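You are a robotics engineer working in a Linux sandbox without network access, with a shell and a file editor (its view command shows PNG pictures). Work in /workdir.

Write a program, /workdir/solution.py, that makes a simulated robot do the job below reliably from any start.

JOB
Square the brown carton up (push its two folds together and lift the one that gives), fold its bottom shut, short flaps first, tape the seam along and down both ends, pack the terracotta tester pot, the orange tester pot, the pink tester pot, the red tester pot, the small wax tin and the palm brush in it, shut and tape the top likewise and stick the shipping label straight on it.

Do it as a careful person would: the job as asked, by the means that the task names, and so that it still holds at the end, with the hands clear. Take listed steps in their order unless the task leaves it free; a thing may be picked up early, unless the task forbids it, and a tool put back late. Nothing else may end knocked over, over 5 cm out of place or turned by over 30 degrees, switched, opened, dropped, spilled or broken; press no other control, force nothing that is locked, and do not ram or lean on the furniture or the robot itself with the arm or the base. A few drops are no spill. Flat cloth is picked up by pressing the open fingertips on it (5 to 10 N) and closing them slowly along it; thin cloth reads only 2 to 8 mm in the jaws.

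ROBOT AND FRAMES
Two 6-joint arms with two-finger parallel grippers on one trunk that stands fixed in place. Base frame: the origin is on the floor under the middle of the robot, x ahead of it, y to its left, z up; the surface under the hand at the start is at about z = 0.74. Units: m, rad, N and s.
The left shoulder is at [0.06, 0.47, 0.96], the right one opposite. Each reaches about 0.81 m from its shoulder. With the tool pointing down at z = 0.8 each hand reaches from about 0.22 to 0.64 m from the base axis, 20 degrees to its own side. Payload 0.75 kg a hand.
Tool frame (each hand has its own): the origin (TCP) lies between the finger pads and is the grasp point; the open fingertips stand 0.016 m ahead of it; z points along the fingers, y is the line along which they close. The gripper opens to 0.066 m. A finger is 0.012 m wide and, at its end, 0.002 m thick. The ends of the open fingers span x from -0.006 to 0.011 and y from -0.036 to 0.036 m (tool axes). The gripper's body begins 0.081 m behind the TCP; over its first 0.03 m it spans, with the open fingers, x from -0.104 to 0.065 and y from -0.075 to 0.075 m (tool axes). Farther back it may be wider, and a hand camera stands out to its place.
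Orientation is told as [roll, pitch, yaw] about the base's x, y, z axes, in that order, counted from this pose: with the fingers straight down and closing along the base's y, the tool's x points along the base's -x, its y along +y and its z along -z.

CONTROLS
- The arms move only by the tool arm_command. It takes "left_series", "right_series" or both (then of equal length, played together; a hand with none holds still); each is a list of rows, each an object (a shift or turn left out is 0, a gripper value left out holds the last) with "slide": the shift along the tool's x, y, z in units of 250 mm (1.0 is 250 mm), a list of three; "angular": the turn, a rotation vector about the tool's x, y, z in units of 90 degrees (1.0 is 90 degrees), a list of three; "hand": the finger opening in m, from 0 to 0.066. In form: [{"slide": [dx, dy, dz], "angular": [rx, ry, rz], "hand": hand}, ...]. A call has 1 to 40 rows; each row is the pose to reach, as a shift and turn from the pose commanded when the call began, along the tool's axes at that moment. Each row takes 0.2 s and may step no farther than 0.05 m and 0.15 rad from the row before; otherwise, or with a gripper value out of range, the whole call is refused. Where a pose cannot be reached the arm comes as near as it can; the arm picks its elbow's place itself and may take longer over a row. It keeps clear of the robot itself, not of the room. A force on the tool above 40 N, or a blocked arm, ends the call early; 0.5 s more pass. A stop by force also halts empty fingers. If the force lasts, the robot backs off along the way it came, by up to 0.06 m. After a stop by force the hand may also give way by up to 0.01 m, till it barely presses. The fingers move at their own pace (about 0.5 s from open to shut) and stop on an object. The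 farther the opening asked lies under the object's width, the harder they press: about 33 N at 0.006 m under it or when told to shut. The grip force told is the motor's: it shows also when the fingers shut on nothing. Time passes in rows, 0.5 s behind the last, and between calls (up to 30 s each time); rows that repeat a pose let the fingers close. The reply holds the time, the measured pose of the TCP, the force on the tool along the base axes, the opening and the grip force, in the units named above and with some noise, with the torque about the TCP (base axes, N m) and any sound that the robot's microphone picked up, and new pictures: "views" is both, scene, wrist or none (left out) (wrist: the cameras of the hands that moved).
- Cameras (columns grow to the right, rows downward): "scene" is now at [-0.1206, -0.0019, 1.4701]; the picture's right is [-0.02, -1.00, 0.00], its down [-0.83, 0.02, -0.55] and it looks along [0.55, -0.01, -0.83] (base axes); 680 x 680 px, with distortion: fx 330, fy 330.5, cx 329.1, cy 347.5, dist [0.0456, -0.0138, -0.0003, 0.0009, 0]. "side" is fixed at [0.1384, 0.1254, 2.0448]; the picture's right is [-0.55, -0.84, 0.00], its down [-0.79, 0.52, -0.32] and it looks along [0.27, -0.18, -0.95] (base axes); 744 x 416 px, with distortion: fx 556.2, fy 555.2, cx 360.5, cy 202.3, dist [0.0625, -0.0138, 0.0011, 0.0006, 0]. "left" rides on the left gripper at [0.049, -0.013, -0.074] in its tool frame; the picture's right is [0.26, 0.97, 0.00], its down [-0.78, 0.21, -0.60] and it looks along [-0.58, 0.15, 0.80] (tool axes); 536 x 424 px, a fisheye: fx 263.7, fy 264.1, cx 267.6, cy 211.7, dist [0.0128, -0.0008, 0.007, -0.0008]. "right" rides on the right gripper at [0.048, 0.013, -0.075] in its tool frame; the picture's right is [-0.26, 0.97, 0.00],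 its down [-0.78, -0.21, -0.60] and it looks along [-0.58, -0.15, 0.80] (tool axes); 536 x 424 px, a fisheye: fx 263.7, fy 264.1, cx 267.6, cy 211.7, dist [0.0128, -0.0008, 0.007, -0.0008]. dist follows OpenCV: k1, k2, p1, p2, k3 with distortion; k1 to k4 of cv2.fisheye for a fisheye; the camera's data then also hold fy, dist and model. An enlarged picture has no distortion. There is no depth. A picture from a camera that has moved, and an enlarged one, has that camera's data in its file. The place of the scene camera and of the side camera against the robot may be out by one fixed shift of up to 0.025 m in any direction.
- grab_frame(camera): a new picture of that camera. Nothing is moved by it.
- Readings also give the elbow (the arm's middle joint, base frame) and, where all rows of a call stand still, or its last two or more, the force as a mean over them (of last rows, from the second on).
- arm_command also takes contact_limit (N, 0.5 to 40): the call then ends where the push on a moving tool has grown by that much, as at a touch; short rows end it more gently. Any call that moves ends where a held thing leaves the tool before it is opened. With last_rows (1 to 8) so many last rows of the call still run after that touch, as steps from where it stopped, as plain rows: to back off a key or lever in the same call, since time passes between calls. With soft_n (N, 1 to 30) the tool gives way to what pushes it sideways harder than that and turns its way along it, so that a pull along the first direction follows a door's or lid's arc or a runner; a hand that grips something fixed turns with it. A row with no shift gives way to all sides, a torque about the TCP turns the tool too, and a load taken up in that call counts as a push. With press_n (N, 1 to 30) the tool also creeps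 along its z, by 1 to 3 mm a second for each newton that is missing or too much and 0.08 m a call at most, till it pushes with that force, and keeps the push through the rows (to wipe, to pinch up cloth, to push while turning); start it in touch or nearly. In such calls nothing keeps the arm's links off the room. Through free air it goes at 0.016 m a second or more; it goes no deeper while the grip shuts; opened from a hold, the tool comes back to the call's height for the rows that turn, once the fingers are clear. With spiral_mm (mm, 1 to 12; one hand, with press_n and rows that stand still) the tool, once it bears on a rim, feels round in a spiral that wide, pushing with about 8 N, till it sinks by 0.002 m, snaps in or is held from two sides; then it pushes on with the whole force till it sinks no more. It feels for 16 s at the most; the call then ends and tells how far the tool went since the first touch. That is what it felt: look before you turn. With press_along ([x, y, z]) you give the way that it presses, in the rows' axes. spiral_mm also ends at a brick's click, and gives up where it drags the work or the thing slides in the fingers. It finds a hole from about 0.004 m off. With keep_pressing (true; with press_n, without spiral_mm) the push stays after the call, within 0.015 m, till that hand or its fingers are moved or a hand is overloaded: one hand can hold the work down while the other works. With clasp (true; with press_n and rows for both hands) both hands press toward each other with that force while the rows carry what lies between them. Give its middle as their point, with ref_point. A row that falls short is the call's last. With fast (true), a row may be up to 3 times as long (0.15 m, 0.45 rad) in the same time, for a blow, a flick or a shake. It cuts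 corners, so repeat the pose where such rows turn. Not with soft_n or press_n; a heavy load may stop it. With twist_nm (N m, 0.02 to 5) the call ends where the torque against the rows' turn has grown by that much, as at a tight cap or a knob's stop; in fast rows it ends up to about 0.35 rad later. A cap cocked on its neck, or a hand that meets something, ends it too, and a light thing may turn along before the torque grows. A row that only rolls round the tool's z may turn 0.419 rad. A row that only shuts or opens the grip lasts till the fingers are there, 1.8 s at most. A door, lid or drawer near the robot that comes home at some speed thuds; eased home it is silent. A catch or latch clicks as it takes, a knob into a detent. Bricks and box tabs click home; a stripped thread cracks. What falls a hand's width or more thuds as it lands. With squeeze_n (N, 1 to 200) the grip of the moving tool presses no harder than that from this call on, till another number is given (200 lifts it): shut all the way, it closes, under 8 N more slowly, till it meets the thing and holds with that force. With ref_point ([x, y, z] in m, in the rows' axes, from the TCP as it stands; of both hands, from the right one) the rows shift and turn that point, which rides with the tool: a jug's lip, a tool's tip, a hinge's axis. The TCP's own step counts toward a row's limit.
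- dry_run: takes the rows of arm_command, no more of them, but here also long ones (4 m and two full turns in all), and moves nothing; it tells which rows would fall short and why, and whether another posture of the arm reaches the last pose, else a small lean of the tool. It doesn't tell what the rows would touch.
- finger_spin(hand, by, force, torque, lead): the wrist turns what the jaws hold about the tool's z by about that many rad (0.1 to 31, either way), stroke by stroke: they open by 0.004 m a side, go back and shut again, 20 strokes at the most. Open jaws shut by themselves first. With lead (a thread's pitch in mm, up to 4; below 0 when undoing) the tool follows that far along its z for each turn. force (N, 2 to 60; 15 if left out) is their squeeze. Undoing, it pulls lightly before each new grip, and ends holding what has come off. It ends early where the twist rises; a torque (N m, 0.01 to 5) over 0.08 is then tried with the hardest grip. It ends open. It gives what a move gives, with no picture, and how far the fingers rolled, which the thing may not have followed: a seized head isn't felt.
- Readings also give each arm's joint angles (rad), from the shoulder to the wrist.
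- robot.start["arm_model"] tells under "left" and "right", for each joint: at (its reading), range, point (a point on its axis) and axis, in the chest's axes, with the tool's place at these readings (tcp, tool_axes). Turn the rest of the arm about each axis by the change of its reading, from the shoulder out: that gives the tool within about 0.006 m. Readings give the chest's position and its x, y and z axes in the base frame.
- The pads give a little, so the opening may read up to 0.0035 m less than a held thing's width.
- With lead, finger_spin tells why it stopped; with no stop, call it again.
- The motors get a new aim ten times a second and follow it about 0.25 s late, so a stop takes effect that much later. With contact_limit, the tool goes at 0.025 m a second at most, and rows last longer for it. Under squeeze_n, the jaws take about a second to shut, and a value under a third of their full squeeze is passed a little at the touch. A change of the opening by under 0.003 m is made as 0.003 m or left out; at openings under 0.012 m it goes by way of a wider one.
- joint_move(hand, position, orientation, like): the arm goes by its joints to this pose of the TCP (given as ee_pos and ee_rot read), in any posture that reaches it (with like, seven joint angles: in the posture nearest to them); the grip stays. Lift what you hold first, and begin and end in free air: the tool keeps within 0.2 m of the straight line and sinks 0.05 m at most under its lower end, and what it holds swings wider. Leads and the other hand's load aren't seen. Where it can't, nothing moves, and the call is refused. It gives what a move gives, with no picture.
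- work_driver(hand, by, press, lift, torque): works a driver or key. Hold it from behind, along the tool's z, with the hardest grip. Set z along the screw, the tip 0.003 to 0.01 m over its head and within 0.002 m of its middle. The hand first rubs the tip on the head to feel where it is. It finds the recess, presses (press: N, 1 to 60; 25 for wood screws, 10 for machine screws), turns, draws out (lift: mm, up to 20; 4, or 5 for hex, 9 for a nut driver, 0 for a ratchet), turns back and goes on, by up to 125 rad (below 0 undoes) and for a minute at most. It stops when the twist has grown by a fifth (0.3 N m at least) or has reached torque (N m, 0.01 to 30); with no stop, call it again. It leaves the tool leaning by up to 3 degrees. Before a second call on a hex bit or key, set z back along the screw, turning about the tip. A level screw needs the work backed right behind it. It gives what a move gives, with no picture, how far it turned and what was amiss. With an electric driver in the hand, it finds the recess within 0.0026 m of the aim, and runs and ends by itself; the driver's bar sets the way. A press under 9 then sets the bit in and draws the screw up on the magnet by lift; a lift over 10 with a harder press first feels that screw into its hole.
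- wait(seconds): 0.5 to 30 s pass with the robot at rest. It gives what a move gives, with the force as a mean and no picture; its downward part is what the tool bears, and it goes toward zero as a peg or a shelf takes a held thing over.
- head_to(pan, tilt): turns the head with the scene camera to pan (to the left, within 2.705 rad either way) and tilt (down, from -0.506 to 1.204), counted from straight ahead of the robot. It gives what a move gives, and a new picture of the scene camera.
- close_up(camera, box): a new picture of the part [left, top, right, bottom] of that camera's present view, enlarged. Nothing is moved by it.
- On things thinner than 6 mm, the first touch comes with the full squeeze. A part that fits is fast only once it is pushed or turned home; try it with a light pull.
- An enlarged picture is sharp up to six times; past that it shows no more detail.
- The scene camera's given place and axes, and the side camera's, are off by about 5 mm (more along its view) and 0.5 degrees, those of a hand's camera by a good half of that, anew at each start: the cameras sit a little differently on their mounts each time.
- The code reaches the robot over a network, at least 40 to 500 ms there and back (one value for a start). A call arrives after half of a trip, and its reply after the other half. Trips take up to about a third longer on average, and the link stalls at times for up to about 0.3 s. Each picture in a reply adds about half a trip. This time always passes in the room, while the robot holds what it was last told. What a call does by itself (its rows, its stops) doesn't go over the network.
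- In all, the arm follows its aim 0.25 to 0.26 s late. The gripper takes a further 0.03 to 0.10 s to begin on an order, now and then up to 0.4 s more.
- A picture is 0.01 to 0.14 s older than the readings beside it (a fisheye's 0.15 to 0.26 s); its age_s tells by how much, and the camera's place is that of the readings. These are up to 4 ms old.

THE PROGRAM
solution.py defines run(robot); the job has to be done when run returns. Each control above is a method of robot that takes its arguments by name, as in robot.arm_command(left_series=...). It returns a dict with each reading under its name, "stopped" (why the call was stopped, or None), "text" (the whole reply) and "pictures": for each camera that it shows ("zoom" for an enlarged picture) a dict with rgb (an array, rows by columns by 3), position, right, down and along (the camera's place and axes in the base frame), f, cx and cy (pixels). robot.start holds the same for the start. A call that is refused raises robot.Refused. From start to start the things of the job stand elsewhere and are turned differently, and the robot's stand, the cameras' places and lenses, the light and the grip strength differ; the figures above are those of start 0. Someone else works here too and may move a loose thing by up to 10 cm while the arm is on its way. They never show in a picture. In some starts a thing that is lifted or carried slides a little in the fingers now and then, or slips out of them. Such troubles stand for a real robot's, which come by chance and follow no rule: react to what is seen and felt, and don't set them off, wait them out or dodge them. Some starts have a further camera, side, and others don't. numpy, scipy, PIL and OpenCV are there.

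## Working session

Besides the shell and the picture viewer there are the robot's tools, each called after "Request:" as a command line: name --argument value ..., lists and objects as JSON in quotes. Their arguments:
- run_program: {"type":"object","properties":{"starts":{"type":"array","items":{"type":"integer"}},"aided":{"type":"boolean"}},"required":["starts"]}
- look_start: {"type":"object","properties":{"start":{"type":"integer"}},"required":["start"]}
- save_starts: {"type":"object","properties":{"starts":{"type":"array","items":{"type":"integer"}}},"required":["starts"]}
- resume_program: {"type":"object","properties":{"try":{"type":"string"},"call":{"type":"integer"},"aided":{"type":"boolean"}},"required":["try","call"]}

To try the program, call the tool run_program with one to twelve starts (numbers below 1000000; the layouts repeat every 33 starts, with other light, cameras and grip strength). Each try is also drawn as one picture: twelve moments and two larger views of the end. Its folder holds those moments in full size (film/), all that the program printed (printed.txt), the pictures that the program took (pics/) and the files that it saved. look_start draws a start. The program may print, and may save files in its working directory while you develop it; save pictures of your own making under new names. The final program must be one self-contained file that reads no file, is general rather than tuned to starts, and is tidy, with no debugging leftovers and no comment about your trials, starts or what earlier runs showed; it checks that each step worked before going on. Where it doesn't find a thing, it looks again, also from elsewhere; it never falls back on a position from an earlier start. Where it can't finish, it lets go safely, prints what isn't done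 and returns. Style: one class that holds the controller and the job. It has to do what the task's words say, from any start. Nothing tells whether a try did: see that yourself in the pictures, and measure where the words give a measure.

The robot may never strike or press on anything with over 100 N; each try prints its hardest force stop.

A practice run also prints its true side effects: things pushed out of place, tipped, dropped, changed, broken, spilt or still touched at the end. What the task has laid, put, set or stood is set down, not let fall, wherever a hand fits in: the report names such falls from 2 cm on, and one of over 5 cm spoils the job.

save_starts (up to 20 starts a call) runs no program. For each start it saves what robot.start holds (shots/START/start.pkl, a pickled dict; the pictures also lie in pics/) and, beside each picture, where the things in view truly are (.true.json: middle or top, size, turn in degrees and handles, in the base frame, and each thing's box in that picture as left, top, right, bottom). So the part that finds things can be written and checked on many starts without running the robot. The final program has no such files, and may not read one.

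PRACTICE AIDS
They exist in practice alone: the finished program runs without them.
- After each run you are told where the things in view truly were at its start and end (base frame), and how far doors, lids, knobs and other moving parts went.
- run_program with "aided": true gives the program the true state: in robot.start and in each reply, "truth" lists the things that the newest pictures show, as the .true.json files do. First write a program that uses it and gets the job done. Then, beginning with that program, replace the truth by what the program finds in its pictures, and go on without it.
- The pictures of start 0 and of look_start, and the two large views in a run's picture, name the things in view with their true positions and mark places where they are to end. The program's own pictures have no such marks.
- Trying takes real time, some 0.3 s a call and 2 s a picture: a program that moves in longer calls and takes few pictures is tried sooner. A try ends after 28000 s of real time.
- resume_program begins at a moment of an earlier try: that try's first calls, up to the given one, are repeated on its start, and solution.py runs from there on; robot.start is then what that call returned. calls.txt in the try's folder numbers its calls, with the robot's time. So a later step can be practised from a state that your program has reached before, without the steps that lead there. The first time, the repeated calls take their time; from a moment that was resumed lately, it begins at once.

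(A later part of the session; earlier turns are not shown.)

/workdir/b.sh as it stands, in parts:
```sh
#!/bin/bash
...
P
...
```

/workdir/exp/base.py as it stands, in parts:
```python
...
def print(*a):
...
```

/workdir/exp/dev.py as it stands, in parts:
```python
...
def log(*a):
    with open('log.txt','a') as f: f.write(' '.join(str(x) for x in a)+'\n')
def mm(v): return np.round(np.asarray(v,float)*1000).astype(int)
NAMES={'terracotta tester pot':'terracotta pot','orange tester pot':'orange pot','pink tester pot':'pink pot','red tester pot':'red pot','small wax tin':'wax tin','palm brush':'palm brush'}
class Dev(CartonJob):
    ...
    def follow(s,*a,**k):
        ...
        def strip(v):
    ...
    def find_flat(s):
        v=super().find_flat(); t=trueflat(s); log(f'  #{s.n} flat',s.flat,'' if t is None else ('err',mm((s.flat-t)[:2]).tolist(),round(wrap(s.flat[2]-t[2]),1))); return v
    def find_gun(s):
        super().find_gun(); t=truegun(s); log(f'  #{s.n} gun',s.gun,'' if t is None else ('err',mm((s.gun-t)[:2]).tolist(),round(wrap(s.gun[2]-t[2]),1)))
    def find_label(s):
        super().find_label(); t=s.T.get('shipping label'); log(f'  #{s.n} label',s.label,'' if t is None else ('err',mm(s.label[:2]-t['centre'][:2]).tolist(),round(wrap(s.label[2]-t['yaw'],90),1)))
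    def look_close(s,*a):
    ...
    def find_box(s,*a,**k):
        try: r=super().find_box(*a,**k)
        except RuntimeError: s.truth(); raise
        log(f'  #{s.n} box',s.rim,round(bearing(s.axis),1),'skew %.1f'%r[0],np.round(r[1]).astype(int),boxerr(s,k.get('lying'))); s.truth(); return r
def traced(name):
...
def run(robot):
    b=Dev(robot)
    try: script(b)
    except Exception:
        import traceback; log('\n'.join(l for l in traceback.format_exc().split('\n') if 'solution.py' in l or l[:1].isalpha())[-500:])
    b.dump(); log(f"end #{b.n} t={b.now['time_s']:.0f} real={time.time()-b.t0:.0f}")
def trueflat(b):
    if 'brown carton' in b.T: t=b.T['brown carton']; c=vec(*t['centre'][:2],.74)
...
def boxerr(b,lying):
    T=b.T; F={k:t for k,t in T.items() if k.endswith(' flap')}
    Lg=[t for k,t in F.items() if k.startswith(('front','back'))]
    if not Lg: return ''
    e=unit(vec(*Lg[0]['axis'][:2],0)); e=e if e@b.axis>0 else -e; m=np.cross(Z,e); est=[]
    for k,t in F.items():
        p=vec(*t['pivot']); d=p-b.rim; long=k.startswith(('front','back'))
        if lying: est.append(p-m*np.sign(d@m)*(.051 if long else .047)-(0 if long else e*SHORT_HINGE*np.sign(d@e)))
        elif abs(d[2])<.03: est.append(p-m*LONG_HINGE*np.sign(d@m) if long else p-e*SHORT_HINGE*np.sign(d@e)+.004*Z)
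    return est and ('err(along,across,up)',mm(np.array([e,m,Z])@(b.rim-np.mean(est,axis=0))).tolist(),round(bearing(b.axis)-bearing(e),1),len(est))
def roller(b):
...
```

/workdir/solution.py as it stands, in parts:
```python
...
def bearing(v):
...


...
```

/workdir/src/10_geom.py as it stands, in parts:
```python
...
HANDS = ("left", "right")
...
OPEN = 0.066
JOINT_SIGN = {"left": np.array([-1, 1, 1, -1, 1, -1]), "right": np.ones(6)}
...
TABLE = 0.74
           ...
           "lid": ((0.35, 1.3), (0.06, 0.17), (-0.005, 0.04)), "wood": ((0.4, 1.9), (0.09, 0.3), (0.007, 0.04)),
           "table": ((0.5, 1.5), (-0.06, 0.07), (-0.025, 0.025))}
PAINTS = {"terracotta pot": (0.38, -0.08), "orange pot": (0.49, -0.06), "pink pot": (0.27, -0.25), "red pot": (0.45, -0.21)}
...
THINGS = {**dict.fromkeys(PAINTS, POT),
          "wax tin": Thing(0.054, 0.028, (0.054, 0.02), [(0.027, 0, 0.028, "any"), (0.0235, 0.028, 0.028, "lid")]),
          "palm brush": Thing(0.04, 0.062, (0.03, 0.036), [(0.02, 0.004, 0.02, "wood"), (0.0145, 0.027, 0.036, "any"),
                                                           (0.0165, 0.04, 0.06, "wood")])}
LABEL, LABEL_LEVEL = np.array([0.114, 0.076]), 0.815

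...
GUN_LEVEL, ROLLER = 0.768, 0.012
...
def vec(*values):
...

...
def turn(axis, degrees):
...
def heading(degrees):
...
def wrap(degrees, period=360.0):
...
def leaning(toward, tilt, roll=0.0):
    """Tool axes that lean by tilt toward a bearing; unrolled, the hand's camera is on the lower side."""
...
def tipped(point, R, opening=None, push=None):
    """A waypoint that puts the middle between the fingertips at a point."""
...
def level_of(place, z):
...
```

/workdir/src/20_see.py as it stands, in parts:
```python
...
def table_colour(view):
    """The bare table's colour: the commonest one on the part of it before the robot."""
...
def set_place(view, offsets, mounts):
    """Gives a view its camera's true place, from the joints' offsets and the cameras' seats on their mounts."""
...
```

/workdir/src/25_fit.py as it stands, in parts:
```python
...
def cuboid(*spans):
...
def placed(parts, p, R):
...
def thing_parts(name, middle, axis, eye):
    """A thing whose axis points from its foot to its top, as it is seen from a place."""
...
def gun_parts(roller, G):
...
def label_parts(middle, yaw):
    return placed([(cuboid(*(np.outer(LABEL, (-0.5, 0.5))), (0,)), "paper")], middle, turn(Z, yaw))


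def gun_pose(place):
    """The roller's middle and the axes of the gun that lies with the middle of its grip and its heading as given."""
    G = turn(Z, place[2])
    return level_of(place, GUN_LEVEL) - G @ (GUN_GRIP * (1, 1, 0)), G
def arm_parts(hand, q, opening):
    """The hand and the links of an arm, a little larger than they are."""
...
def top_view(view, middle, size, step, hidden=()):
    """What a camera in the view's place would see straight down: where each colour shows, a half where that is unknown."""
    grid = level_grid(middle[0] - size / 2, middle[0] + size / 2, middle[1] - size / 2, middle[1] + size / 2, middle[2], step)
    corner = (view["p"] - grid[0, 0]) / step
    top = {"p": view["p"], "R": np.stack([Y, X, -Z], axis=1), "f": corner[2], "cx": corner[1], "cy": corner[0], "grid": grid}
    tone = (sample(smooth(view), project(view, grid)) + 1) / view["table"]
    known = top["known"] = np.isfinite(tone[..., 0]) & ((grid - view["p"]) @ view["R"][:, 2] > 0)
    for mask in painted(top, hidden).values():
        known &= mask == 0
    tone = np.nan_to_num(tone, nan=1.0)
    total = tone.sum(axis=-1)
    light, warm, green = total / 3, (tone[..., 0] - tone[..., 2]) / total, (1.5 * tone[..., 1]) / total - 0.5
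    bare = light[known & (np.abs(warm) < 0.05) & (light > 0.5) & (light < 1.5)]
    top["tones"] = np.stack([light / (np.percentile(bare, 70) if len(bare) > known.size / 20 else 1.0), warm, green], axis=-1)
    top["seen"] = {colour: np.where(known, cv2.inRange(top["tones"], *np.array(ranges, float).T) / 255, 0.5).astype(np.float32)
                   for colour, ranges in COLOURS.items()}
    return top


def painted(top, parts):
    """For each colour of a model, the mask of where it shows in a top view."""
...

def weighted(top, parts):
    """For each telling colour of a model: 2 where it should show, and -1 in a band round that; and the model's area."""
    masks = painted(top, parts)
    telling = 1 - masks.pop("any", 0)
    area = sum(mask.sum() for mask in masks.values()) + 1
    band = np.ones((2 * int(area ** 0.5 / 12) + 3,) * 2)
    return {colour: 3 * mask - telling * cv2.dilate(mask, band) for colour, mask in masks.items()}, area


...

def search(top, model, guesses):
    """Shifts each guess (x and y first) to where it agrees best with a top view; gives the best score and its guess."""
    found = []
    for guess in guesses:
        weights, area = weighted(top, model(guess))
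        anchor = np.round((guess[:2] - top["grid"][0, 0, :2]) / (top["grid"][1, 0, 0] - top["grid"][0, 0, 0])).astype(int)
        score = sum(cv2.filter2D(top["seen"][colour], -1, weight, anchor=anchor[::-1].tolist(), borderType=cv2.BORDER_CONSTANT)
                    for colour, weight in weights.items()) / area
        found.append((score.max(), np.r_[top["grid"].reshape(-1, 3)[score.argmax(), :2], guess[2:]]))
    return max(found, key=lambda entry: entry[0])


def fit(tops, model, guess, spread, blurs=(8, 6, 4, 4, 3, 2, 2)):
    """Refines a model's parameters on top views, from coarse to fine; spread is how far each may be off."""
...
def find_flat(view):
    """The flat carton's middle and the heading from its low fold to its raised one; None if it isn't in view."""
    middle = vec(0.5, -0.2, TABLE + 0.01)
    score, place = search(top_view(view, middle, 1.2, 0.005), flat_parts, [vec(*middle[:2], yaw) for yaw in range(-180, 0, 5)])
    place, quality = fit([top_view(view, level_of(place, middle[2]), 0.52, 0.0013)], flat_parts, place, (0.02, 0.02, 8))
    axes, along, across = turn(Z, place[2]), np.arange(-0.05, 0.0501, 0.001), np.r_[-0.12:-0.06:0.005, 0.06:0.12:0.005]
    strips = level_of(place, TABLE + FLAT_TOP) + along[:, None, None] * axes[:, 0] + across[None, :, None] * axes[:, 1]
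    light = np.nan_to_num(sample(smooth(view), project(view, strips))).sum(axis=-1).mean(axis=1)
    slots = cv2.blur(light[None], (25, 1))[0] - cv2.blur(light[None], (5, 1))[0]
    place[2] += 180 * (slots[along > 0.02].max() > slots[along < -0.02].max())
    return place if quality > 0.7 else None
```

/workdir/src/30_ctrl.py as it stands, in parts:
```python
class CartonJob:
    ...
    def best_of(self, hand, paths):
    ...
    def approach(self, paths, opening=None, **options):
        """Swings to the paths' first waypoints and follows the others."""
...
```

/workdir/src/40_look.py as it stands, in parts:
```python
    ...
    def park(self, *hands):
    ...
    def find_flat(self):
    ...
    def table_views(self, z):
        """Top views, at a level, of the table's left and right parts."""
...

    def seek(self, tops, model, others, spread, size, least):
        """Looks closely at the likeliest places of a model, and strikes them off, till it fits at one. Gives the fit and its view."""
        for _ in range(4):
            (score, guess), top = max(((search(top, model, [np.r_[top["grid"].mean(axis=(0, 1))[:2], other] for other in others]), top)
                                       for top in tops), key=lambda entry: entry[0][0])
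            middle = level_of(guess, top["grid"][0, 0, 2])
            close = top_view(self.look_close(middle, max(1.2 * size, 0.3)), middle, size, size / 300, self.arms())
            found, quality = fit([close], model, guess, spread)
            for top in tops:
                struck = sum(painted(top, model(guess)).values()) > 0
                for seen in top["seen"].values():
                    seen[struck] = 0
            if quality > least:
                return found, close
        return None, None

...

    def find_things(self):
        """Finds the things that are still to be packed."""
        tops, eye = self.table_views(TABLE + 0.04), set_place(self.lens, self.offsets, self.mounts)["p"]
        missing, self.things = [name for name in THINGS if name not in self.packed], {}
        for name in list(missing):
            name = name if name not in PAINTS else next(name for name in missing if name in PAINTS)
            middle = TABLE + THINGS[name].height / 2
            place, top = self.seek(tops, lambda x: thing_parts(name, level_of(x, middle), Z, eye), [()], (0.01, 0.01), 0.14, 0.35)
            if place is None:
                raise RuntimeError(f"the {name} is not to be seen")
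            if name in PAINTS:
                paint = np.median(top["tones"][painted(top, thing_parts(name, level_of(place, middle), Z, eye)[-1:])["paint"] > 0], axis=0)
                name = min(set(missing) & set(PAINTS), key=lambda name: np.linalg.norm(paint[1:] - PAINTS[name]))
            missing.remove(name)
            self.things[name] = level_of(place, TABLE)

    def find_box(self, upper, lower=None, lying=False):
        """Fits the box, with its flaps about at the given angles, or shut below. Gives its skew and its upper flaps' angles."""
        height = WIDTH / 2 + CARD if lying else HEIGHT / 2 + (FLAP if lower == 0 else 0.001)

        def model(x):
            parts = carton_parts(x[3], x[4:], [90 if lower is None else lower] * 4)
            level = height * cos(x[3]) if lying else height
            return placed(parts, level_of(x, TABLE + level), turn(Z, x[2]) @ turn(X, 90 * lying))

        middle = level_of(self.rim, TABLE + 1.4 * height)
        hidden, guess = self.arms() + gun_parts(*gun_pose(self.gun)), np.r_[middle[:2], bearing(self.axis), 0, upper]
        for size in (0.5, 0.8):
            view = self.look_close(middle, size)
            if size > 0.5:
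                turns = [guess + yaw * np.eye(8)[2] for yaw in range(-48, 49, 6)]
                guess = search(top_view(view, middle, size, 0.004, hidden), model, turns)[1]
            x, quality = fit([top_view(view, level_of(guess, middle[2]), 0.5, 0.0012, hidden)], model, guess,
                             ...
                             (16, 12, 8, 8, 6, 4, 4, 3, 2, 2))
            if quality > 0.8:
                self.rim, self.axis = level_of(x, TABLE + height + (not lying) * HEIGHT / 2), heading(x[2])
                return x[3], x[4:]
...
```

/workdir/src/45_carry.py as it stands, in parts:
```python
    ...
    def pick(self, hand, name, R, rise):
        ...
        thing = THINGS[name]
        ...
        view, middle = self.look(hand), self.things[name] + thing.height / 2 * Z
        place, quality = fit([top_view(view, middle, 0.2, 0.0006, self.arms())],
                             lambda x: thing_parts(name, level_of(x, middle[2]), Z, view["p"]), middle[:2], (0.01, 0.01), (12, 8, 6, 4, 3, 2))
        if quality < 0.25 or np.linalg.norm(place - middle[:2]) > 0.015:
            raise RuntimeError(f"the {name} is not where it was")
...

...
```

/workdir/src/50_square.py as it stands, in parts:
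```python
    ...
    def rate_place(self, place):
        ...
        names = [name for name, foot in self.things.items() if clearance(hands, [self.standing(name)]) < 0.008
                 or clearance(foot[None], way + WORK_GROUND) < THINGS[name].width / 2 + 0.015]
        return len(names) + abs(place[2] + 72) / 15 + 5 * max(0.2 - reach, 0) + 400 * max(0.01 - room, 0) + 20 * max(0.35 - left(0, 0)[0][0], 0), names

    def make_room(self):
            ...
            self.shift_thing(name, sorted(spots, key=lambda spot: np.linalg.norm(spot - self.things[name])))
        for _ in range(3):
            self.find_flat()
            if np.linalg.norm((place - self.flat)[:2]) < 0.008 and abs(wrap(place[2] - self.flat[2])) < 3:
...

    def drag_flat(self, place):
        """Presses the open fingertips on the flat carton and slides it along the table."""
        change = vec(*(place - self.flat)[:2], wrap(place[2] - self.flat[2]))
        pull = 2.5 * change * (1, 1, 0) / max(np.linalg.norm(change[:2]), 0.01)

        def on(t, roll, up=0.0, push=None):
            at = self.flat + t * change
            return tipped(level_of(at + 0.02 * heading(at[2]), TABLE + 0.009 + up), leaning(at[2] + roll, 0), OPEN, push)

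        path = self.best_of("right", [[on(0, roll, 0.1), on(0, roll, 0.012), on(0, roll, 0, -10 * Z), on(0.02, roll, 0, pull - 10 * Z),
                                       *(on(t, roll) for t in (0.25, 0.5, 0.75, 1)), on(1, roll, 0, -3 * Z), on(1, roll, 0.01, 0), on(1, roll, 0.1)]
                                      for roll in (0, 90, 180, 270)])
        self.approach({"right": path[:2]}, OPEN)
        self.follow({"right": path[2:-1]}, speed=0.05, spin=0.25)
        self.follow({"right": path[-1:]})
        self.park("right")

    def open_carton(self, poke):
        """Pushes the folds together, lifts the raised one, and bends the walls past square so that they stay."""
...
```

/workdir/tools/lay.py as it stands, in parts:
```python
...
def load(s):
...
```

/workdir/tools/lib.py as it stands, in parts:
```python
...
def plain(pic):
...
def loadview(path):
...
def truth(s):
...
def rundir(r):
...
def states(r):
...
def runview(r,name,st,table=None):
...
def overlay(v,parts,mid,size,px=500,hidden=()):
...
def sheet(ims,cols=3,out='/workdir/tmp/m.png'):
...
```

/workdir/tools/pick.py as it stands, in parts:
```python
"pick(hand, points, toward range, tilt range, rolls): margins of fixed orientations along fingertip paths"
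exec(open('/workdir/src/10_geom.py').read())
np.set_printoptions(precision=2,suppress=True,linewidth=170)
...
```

View /workdir/tmp/m.png

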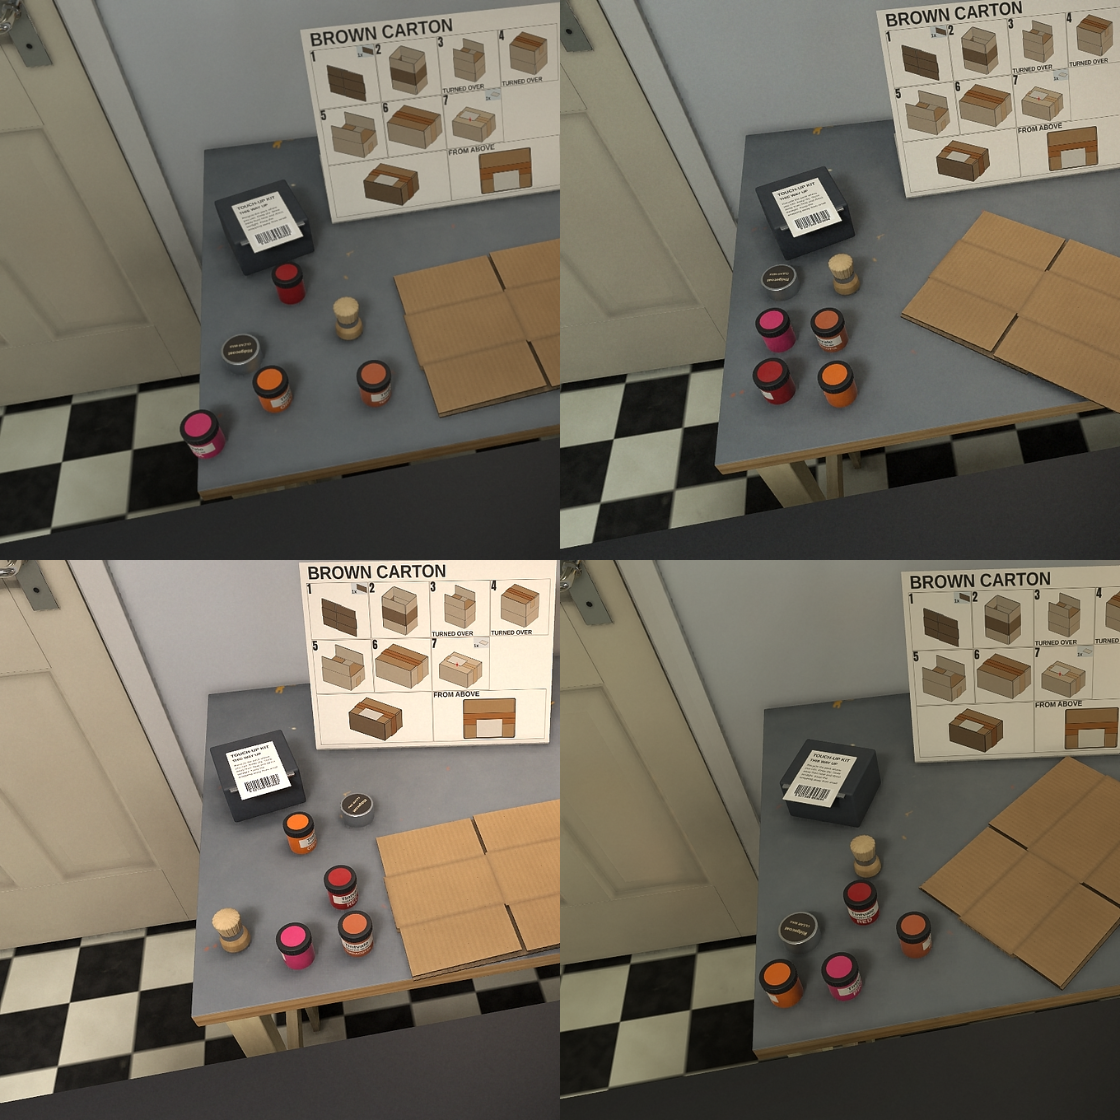

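```bash
cd /workdir && python3 - <<'E'
import re
p='src/25_fit.py'; s=open(p).read()
a=s.index('def weighted'); b=s.index('def search')
s=s[:a]+'''def weighted(top, parts, known=1.0):
    """For each telling colour of a model, weights that set where it should show against a band round that."""
    masks = painted(top, parts)
    telling, weights = 1 - masks.pop("any", 0), {}
    reach = np.ones((2 * int(0.012 / top["step"]) + 1,) * 2)
    area = max(sum(np.sum(mask * known) for mask in masks.values()), sum(mask.sum() for mask in masks.values()) / 3, 1)
    for colour, mask in masks.items():
        inside, band = known * mask, known * (telling * cv2.dilate(mask, reach) - mask)
        weights[colour] = (inside - band * inside.sum() / (band.sum() + 1)) / area
    return weights


def agreement(top, parts):
    """How well the visible part of a model agrees with a top view: 1 at best, 0 where nothing stands out."""
    return sum(np.sum(top["seen"][colour] * weight) for colour, weight in weighted(top, parts, top["known"]).items())


'''+s[b:]
s=s.replace('''        weights, area = weighted(top, model(guess))
        anchor = np.round((guess[:2] - top["grid"][0, 0, :2]) / (top["grid"][1, 0, 0] - top["grid"][0, 0, 0])).astype(int)
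        score = sum(cv2.filter2D(top["seen"][colour], -1, weight, anchor=anchor[::-1].tolist(), borderType=cv2.BORDER_CONSTANT)
                    for colour, weight in weights.items()) / area
''','''        anchor = np.round((guess[:2] - top["grid"][0, 0, :2]) / top["step"]).astype(int)
        score = sum(cv2.filter2D(top["seen"][colour], -1, weight, anchor=anchor[::-1].tolist(), borderType=cv2.BORDER_REPLICATE)
                    for colour, weight in weighted(top, model(guess)).items())
''').replace('"grid": grid}','"grid": grid, "step": step}')
s=s.replace('''    return placed([(cuboid(*(np.outer(LABEL, (-0.5, 0.5))), (0,)), "paper")], middle, turn(Z, yaw))''',
'''    return placed([(cuboid(*(np.outer(LABEL, (-0.5, 0.5))), (0,)), "paper")], middle, turn(Z, yaw))


def feeder_parts(place):
    middle = level_of(place, LABEL_LEVEL)
    return placed([(cuboid(*FEEDER), "dark")], middle, turn(Z, place[2])) + label_parts(middle, place[2])''')
open(p,'w').write(s)
p='src/10_geom.py'; s=open(p).read()
s=s.replace('LABEL, LABEL_LEVEL = np.array([0.114, 0.076]), 0.815','LABEL, LABEL_LEVEL, FEEDER = np.array([0.114, 0.076]), 0.815, ((-0.03, 0.085), (-0.058, 0.058), (-0.075, -0.001))')
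s=s.replace('''"table": ((0.5''','''"dark": ((0, 0.68), (-0.2, 0.06), (-0.04, 0.04)), "table": ((0.5''')
open(p,'w').write(s)
E
cat > tools/det.py <<'E'
exec(open('/workdir/tools/lib.py').read())
def runtruth(r):
    T={}
    with open(rundir(r)+'/truth.pk','rb') as f:
        while True:
            try: n,t=pickle.load(f)
            except EOFError: return T
            for k,v in t.items(): T.setdefault(k,v)
NAMES={'terracotta pot':'terracotta tester pot','orange pot':'orange tester pot','pink pot':'pink tester pot','red pot':'red tester pot','wax tin':'small wax tin','palm brush':'palm brush'}
if __name__=='__main__':
  ims=[]
  for r,k in (('78_1',5),('78_4',5),('78_8',5),('78_12',5)):
    S=states(r); st=pickle.loads(S[max(S)]); f=sorted(glob.glob(rundir(r)+'/pics/*zoom*.png'))[k]
    v=runview(r,os.path.basename(f)[:8],st,st['tables']['scene']); T=runtruth(r); out=[]
    top=top_view(v,vec(.5,.08,LABEL_LEVEL),.7,.002)
    sc,g=search(top,feeder_parts,[vec(.5,.08,y) for y in range(-80,91,10)])
    x,q=fit([top_view(v,level_of(g,LABEL_LEVEL),.26,.0008)],feeder_parts,g,(.01,.01,6)); t=T['shipping label']
    print(r,'label %.2f %.2f'%(sc,q),np.round((x[:2]-t['centre'][:2])*1000),round(wrap(x[2]-t['yaw'],90),1))
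    ims.append(overlay(v,feeder_parts(x),level_of(x,LABEL_LEVEL),.26,300))
    top=top_view(v,vec(.5,.08,TABLE+.04),.7,.002)
    for n in ('red pot','wax tin','palm brush'):
        m=lambda x:thing_parts(n,level_of(x,TABLE+THINGS[n].height/2),Z,v['p']); tp={**top,'seen':{c:a.copy() for c,a in top['seen'].items()}}; L=[]
        for i in range(5 if n=='red pot' else 2):
            sc,g=search(tp,m,[vec(.5,.08)]); x,q=fit([top_view(v,level_of(g,TABLE+.04),.14,.0005)],m,g,(.01,.01))
            e=min(np.linalg.norm(x-T[NAMES[k]]['centre'][:2]) for k in (PAINTS if n in PAINTS else [n])); L.append('%.2f/%.2f/%d'%(sc,q,e*1000))
            for a in tp['seen'].values(): a[sum(painted(tp,m(g)).values())>0]=0
        print('   ',n,*L)
    tin=vec(*T['small wax tin']['centre']); ims.append(overlay(v,thing_parts('wax tin',tin,Z,v['p']),tin,.14,300))
  sheet(ims,4)
E
python3 tools/det.py
```

```text
78_1 label 0.69 0.80 [-4. -1.] 1.3
    red pot 0.73/0.72/0 0.66/0.80/1 0.63/0.77/1 0.57/0.68/3 0.23/0.21/73
    wax tin 0.79/0.85/2 0.58/0.20/98
    palm brush 0.69/0.77/2 0.15/0.00/507
78_4 label 0.66 0.83 [-6. -4.] 0.7
    red pot 0.73/0.79/3 0.70/0.75/4 0.68/0.79/4 0.67/0.82/4 0.25/0.20/121
    wax tin 0.74/0.74/340 0.70/0.72/5
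    palm brush 0.84/0.86/6 0.56/0.56/328
78_8 label 0.61 0.76 [-7.  2.] 0.1
    red pot 0.71/0.74/5 0.71/0.81/2 0.70/0.82/3 0.71/0.81/3 0.22/0.22/101
    wax tin 0.78/0.82/5 0.71/0.70/405
    palm brush 0.69/0.83/3 0.50/0.62/159
78_12 label 0.71 0.88 [-4.  2.] -0.3
    red pot 0.70/0.83/1 0.67/0.80/2 0.66/0.80/0 0.56/0.73/0 0.23/0.24/204
    wax tin 0.84/0.91/2 0.57/0.29/369
    palm brush 0.75/0.77/3 0.36/0.37/282
```

View /workdir/tmp/m.png

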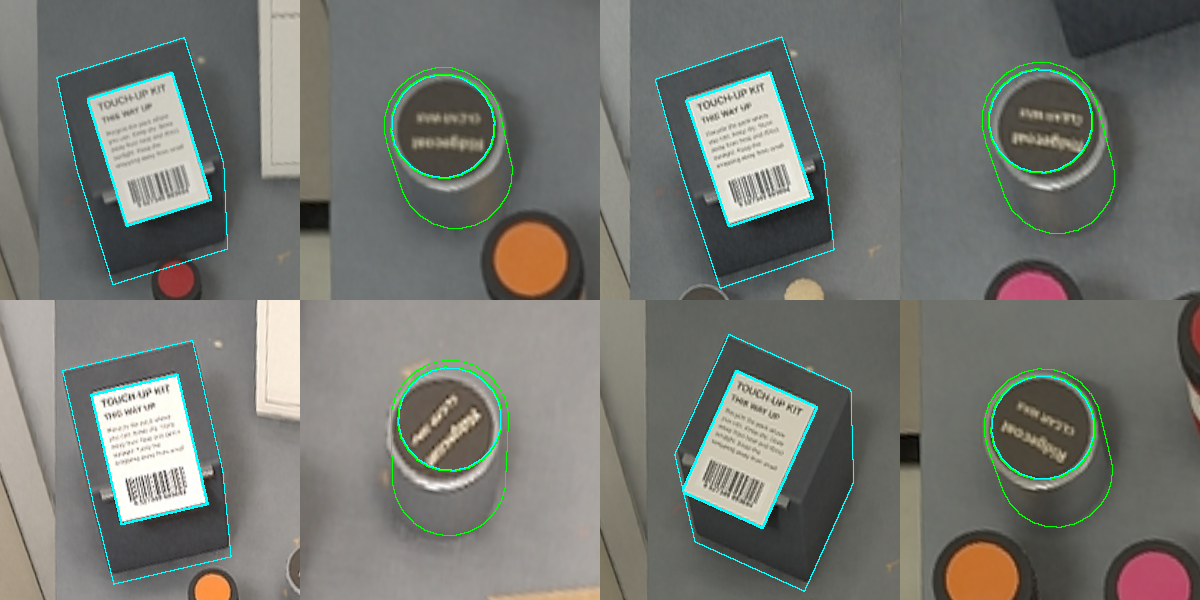

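```bash
cd /workdir && cat > tools/wr.py <<'E'
exec(open('/workdir/tools/det.py').read().split("if __name__")[0])
def handview(r,name,st,hand):
    v=loadview(glob.glob(rundir(r)+f'/pics/*{name}*.png')[0]); v['camera']=hand
    v['q']=st['q'][hand]-st['offsets'][hand]; v['table']=st['tables'][hand]; return set_place(v,st['offsets'],st['mounts'])
if __name__=='__main__':
  ims=[]
  for r,n in (('78_1','terracotta pot'),('78_12','terracotta pot')):
    S=states(r); st=pickle.loads(S[max(S)]); f=sorted(glob.glob(rundir(r)+'/pics/*left*.png'))[-1]; T=runtruth(r)
    v=handview(r,os.path.basename(f)[:8],st,'left'); mid=st['things'][n]+.026*Z; arms=arm_parts('left',st['q']['left'],.06)
    m=lambda x:thing_parts(n,level_of(x,mid[2]),Z,v['p'])
    top=top_view(v,mid,.2,.0006,arms); x,q=fit([top],m,mid[:2],(.01,.01),(12,8,6,4,3,2)); print(x,q,T[NAMES[n]]['centre'],top['known'].mean())
    ims+=[cv2.resize(v['rgb'],(400,400)),overlay(v,m(x),mid,.2,400,arms)]
  sheet(ims,4)
E
python3 tools/wr.py
```

```text
[ 0.334 -0.03 ] 0.0 [0.334, -0.029, 0.766] 0.0
[ 0.353 -0.007] 0.0 [0.353, -0.009, 0.766] 0.0
```

View /workdir/tmp/m.png

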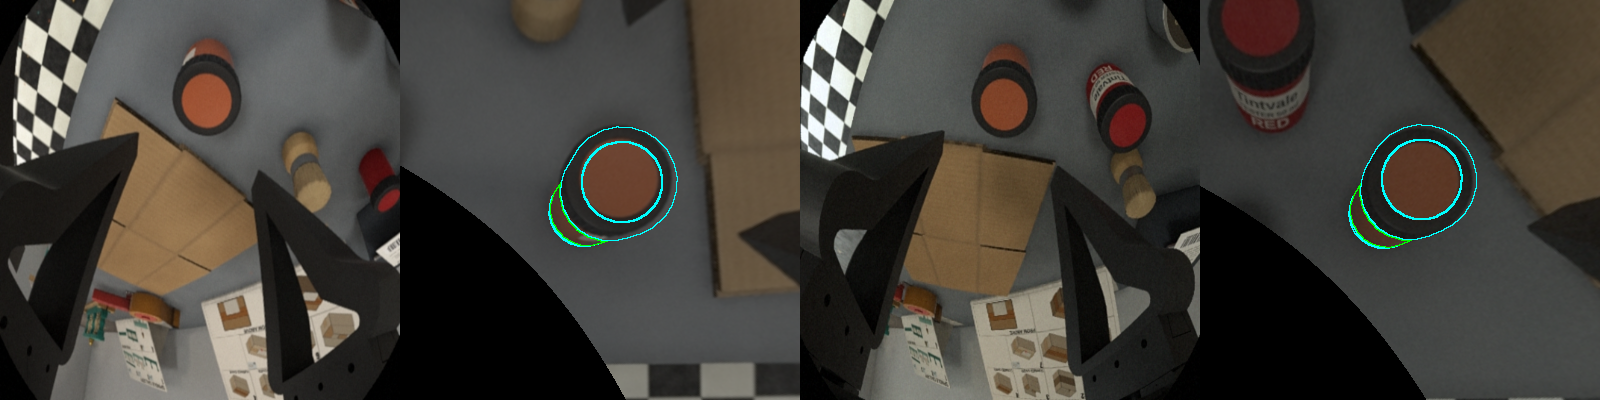

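```bash
cd /workdir && grep -n -A26 "def drag" tmp/src_v1/*.py | cut -d- -f3- | cut -c1-190; sed -n 69,95p runs/078_start4/calls.txt | cut -c1-100 | head -12
```

```text
69 146.0 s close_up
70 150.3 s arm_command
71 151.2 s joint_move
72 152.6 s arm_command
73 160.5 s arm_command
74 161.8 s arm_command
75 167.8 s arm_command
76 168.7 s joint_move
77 168.9 s close_up
78 174.5 s arm_command
79 175.4 s joint_move
80 176.8 s arm_command
```

```bash
cd /workdir && grep -l -i "drag\|slide" exp/*.py | tr '\n' ' '
```

```text
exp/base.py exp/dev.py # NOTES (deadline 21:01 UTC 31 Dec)
```

```bash
cd /workdir
python3 - <<'E'
p='src/25_fit.py'; s=open(p).read()
s=s.replace('def search(top, model, guesses):','def search(top, model, guesses, likely=1.0):')
s=s.replace('''        score = sum(cv2.filter2D(top["seen"][colour], -1, weight, anchor=anchor[::-1].tolist(), borderType=cv2.BORDER_REPLICATE)
                    for colour, weight in weighted(top, model(guess)).items())''','''        score = likely * sum(cv2.filter2D(top["seen"][colour], -1, weight, anchor=anchor[::-1].tolist(), borderType=cv2.BORDER_REPLICATE)
                             for colour, weight in weighted(top, model(guess)).items())''')
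s=s.replace("    return place if quality > 0.7 else None","    return place if quality > 0.65 else None")
open(p,'w').write(s)
p='src/40_look.py'; s=open(p).read()
a=s.index('    def seek'); b=s.index('    def find_things')
s=s[:a]+'''    def seek(self, tops, model, others, spread, size, least=0.45):
        """Looks closely at the likeliest places of a model on the table, and strikes them off, till it fits at one. Gives the fit and its view."""
        def likeliest(top):
            on_table = np.minimum(cv2.blur(top["seen"]["table"] * top["known"], (int(size / top["step"]),) * 2) / 0.3, 1)
            return search(top, model, [np.r_[top["grid"].mean(axis=(0, 1))[:2], other] for other in others], on_table)

        for _ in range(4):
            score, guess = max(map(likeliest, tops), key=lambda entry: entry[0])
            middle = level_of(guess, tops[0]["grid"][0, 0, 2])
            close = top_view(self.look_close(middle, max(1.2 * size, 0.3)), middle, size, size / 300, self.arms())
            found, quality = fit([close], model, guess, spread)
            for top in tops:
                struck = sum(painted(top, model(guess)).values()) > 0
                for seen in top["seen"].values():
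                    seen[struck] = 0
            if min(score + 0.1, quality) > least:
                return found, close
        return None, None

    def find_gun(self):
        found = self.seek(self.table_views(GUN_LEVEL), lambda x: gun_parts(*gun_pose(x)), range(-180, 180, 10), (0.01, 0.01, 6), 0.42)[0]
        if found is None:
            raise RuntimeError("the tape gun is not to be seen")
        self.gun = found

    def find_label(self):
        found = self.seek(self.table_views(LABEL_LEVEL), feeder_parts, range(-80, 91, 10), (0.01, 0.01, 6), 0.26, 0.6)[0]
        if found is None:
            raise RuntimeError("the label is not to be seen")
        self.label = found

'''+s[b:]
s=s.replace("(0.01, 0.01), 0.14, 0.35)","(0.01, 0.01), 0.14)")
open(p,'w').write(s)
p='src/45_carry.py'; s=open(p).read()
s=s.replace("top_view(view, middle, 0.2, 0.0006, self.arms())","top_view(view, middle, 0.2, 0.0006)").replace("quality < 0.25","quality < 0.35")
open(p,'w').write(s)
p='src/50_square.py'; s=open(p).read()
a=s.index('    def drag_flat'); b=s.index('    def open_carton')
s=s[:a]+'''    def drag_flat(self, place):
        """Presses the open fingertips on the flat carton and slides it; it follows their turn only while it slides, so they stir."""
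        change = vec(*(place - self.flat)[:2], wrap(place[2] - self.flat[2]))
        rounds = int(abs(change[2]) / 10) + 1

        def on(t, roll, up=0.0, push=None):
            at, stir = self.flat + t * change, 0.01 * min(4 * rounds * t, 4 * rounds * (1 - t), 1) * heading(360 * rounds * t)
            return tipped(level_of(at + 0.02 * heading(at[2]) + stir, TABLE + 0.009 + up), leaning(at[2] + roll, 0), OPEN, push)

        path = self.best_of("right", [[on(0, roll, 0.1), on(0, roll, 0.012), *(on(t, roll, 0, -10 * Z) for t in np.linspace(0, 1, 8 * rounds + 1)),
                                       on(1, roll, 0, -3 * Z), on(1, roll, 0.01, 0), on(1, roll, 0.1)] for roll in (0, 180)])
        self.approach({"right": path[:2]}, OPEN)
        self.follow({"right": path[2:-1]}, speed=0.05)
        self.follow({"right": path[-1:]})
        self.park("right")

'''+s[b:]
s=s.replace("< THINGS[name].width / 2 + 0.015]","< THINGS[name].width / 2 + 0.02]").replace("for _ in range(3):\n            self.find_flat()","for _ in range(5):\n            self.find_flat()")
open(p,'w').write(s)
E
cat > tools/det2.py <<'E'
exec(open('/workdir/tools/det.py').read().split("if __name__")[0])
class Off(CartonJob):
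    def __init__(s,v): s.v=v; s.packed=[]; s.lens=v; s.offsets={h:np.zeros(6) for h in HANDS}; s.mounts={c:np.zeros(6) for c in HANDS+('scene',)}
    def look_close(s,p,size): return s.v
    def arms(s): return s.hid
import sys
for s in range(int(sys.argv[1]),23,2):
    st=pickle.load(open(f'/workdir/shots/{s}/start.pkl','rb')); v=plain(st['pictures']['scene']); v.update(camera='scene',q=None); v['table']=table_colour(v); T=truth(s)
    b=Off(v); b.hid=[p for h in HANDS for p in arm_parts(h,np.delete(st[h+'_joint angles'],2)*JOINT_SIGN[h],.066)]; out=[]
    try: b.find_label(); out.append('label %d'%(1000*np.linalg.norm(b.label[:2]-T['shipping label']['centre'][:2])))
    except Exception as e: out.append(str(e))
    try: b.find_things()
    except RuntimeError as e: out.append(str(e))
    out+=['%s %d'%(n[:3],1000*np.linalg.norm(p[:2]-T[NAMES[n]]['centre'][:2])) for n,p in b.things.items() if NAMES[n] in T]
    b.hid=[]; mid=vec(.5,-.2,.75); sc,pl=search(top_view(v,mid,1.2,.005),flat_parts,[vec(.5,-.2,y) for y in range(-180,0,5)])
    out.append('flat %.2f %.2f'%(sc,fit([top_view(v,level_of(pl,.75),.52,.0013)],flat_parts,pl,(.02,.02,8))[1]))
    print(s,*out,flush=True)
E
(python3 tools/det2.py 0 & python3 tools/det2.py 1; wait) | sort -n
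```

```text
0 the label is not to be seen the orange pot is not to be seen ter 22 red 24 pin 22 flat 0.92 0.90
1 the label is not to be seen the orange pot is not to be seen ter 14 red 17 flat 0.95 0.97
2 label 22 ter 18 red 19 pin 19 ora 20 wax 328 pal 19 flat 0.93 0.95
3 the label is not to be seen the palm brush is not to be seen red 21 ter 21 pin 22 ora 20 wax 23 flat 0.91 0.93
4 the label is not to be seen the orange pot is not to be seen red 16 ter 18 flat 0.90 0.92
5 the label is not to be seen the orange pot is not to be seen ter 15 flat 0.93 0.96
6 label 23 the orange pot is not to be seen red 18 ter 20 pin 20 flat 0.86 0.89
7 the label is not to be seen red 17 ter 18 ora 20 pin 19 wax 20 pal 21 flat 0.92 0.95
8 the label is not to be seen the orange pot is not to be seen ter 21 red 20 pin 19 flat 0.75 0.73
9 label 26 the orange pot is not to be seen red 23 ter 19 flat 0.91 0.95
10 the label is not to be seen the palm brush is not to be seen pin 20 ter 21 ora 22 red 21 wax 65 flat 0.94 0.97
11 the label is not to be seen the palm brush is not to be seen ter 10 red 8 pin 12 ora 10 wax 254 flat 0.90 0.93
12 the label is not to be seen red 14 ter 12 pin 14 ora 16 wax 13 pal 16 flat 0.89 0.93
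13 the label is not to be seen red 30 ter 27 pin 26 ora 26 wax 385 pal 28 flat 0.87 0.88
14 label 22 the orange pot is not to be seen red 27 ter 25 flat 0.85 0.86
15 label 22 the terracotta pot is not to be seen red 22 flat 0.79 0.82
16 the label is not to be seen the orange pot is not to be seen red 25 ter 24 pin 27 flat 0.91 0.91
17 label 16 the orange pot is not to be seen ter 13 pin 15 flat 0.89 0.89
18 label 25 the orange pot is not to be seen red 16 ter 16 flat 0.86 0.86
19 label 24 red 23 ter 20 pin 20 ora 22 wax 22 pal 18 flat 0.92 0.95
20 the label is not to be seen the pink pot is not to be seen red 27 ter 23 ora 24 flat 0.88 0.91
21 the label is not to be seen ter 19 pin 18 red 17 ora 17 wax 23 pal 18 flat 0.90 0.92
22 label 25 the terracotta pot is not to be seen red 20 flat 0.89 0.91
```

```bash
cd /workdir && sed -i 's/quality > 0.65 else None/quality > 0.6 else None/' src/25_fit.py && sed -i 's/if quality > 0.8:/self.quality = quality\n            if quality > 0.7:/' src/40_look.py && python3 - <<'E'
p='exp/dev.py'; s=open(p).read()
s=s.replace("log(f'  #{s.n} flat',s.flat,'' if t is None else ('err',mm((s.flat-t)[:2]).tolist(),round(wrap(s.flat[2]-t[2]),1)))","log(f'  #{s.n} flat',s.flat,err(s.flat,t))")
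s=s.replace("s.gun,'' if t is None else ('err',mm((s.gun-t)[:2]).tolist(),round(wrap(s.gun[2]-t[2]),1)))","s.gun,err(s.gun,t))")
s=s.replace("'' if t is None else ('err',mm(s.label[:2]-t['centre'][:2]).tolist(),round(wrap(s.label[2]-t['yaw'],90),1)))","err(s.label,t and vec(*t['centre'][:2],t['yaw']+90)))")
s=s.replace("def mm(v)","def err(a,t): return '' if t is None else 'err %d %d %.1f'%(*mm((a-t)[:2]),wrap(a[2]-t[2],180))\ndef mm(v)")
s=s.replace("'skew %.1f'%r[0]","'q %.2f skew %.1f'%(s.quality,r[0])").replace("except RuntimeError: s.truth(); raise","except RuntimeError: log('  q %.2f'%s.quality); s.truth(); raise")
s=s.replace("return est and ('err(along,across,up)',mm(np.array([e,m,Z])@(b.rim-np.mean(est,axis=0))).tolist(),round(bearing(b.axis)-bearing(e),1),len(est))","return est and 'err %d %d %d %.1f n%d'%(*mm(np.array([e,m,Z])@(b.rim-np.mean(est,axis=0))),bearing(b.axis)-bearing(e),len(est))")
s=s.replace("log('\\n'.join(l for l in traceback.format_exc().split('\\n') if 'solution.py' in l or l[:1].isalpha())[-500:])","log(' '.join(l.split(',',1)[-1].strip() for l in traceback.format_exc().split('\\n')[1:] if 'solution.py' in l and not l.endswith('in f') or l[:1].isalpha())[-300:])")
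open(p,'w').write(s)
E
./b.sh e55
```

```text
(no output)
```

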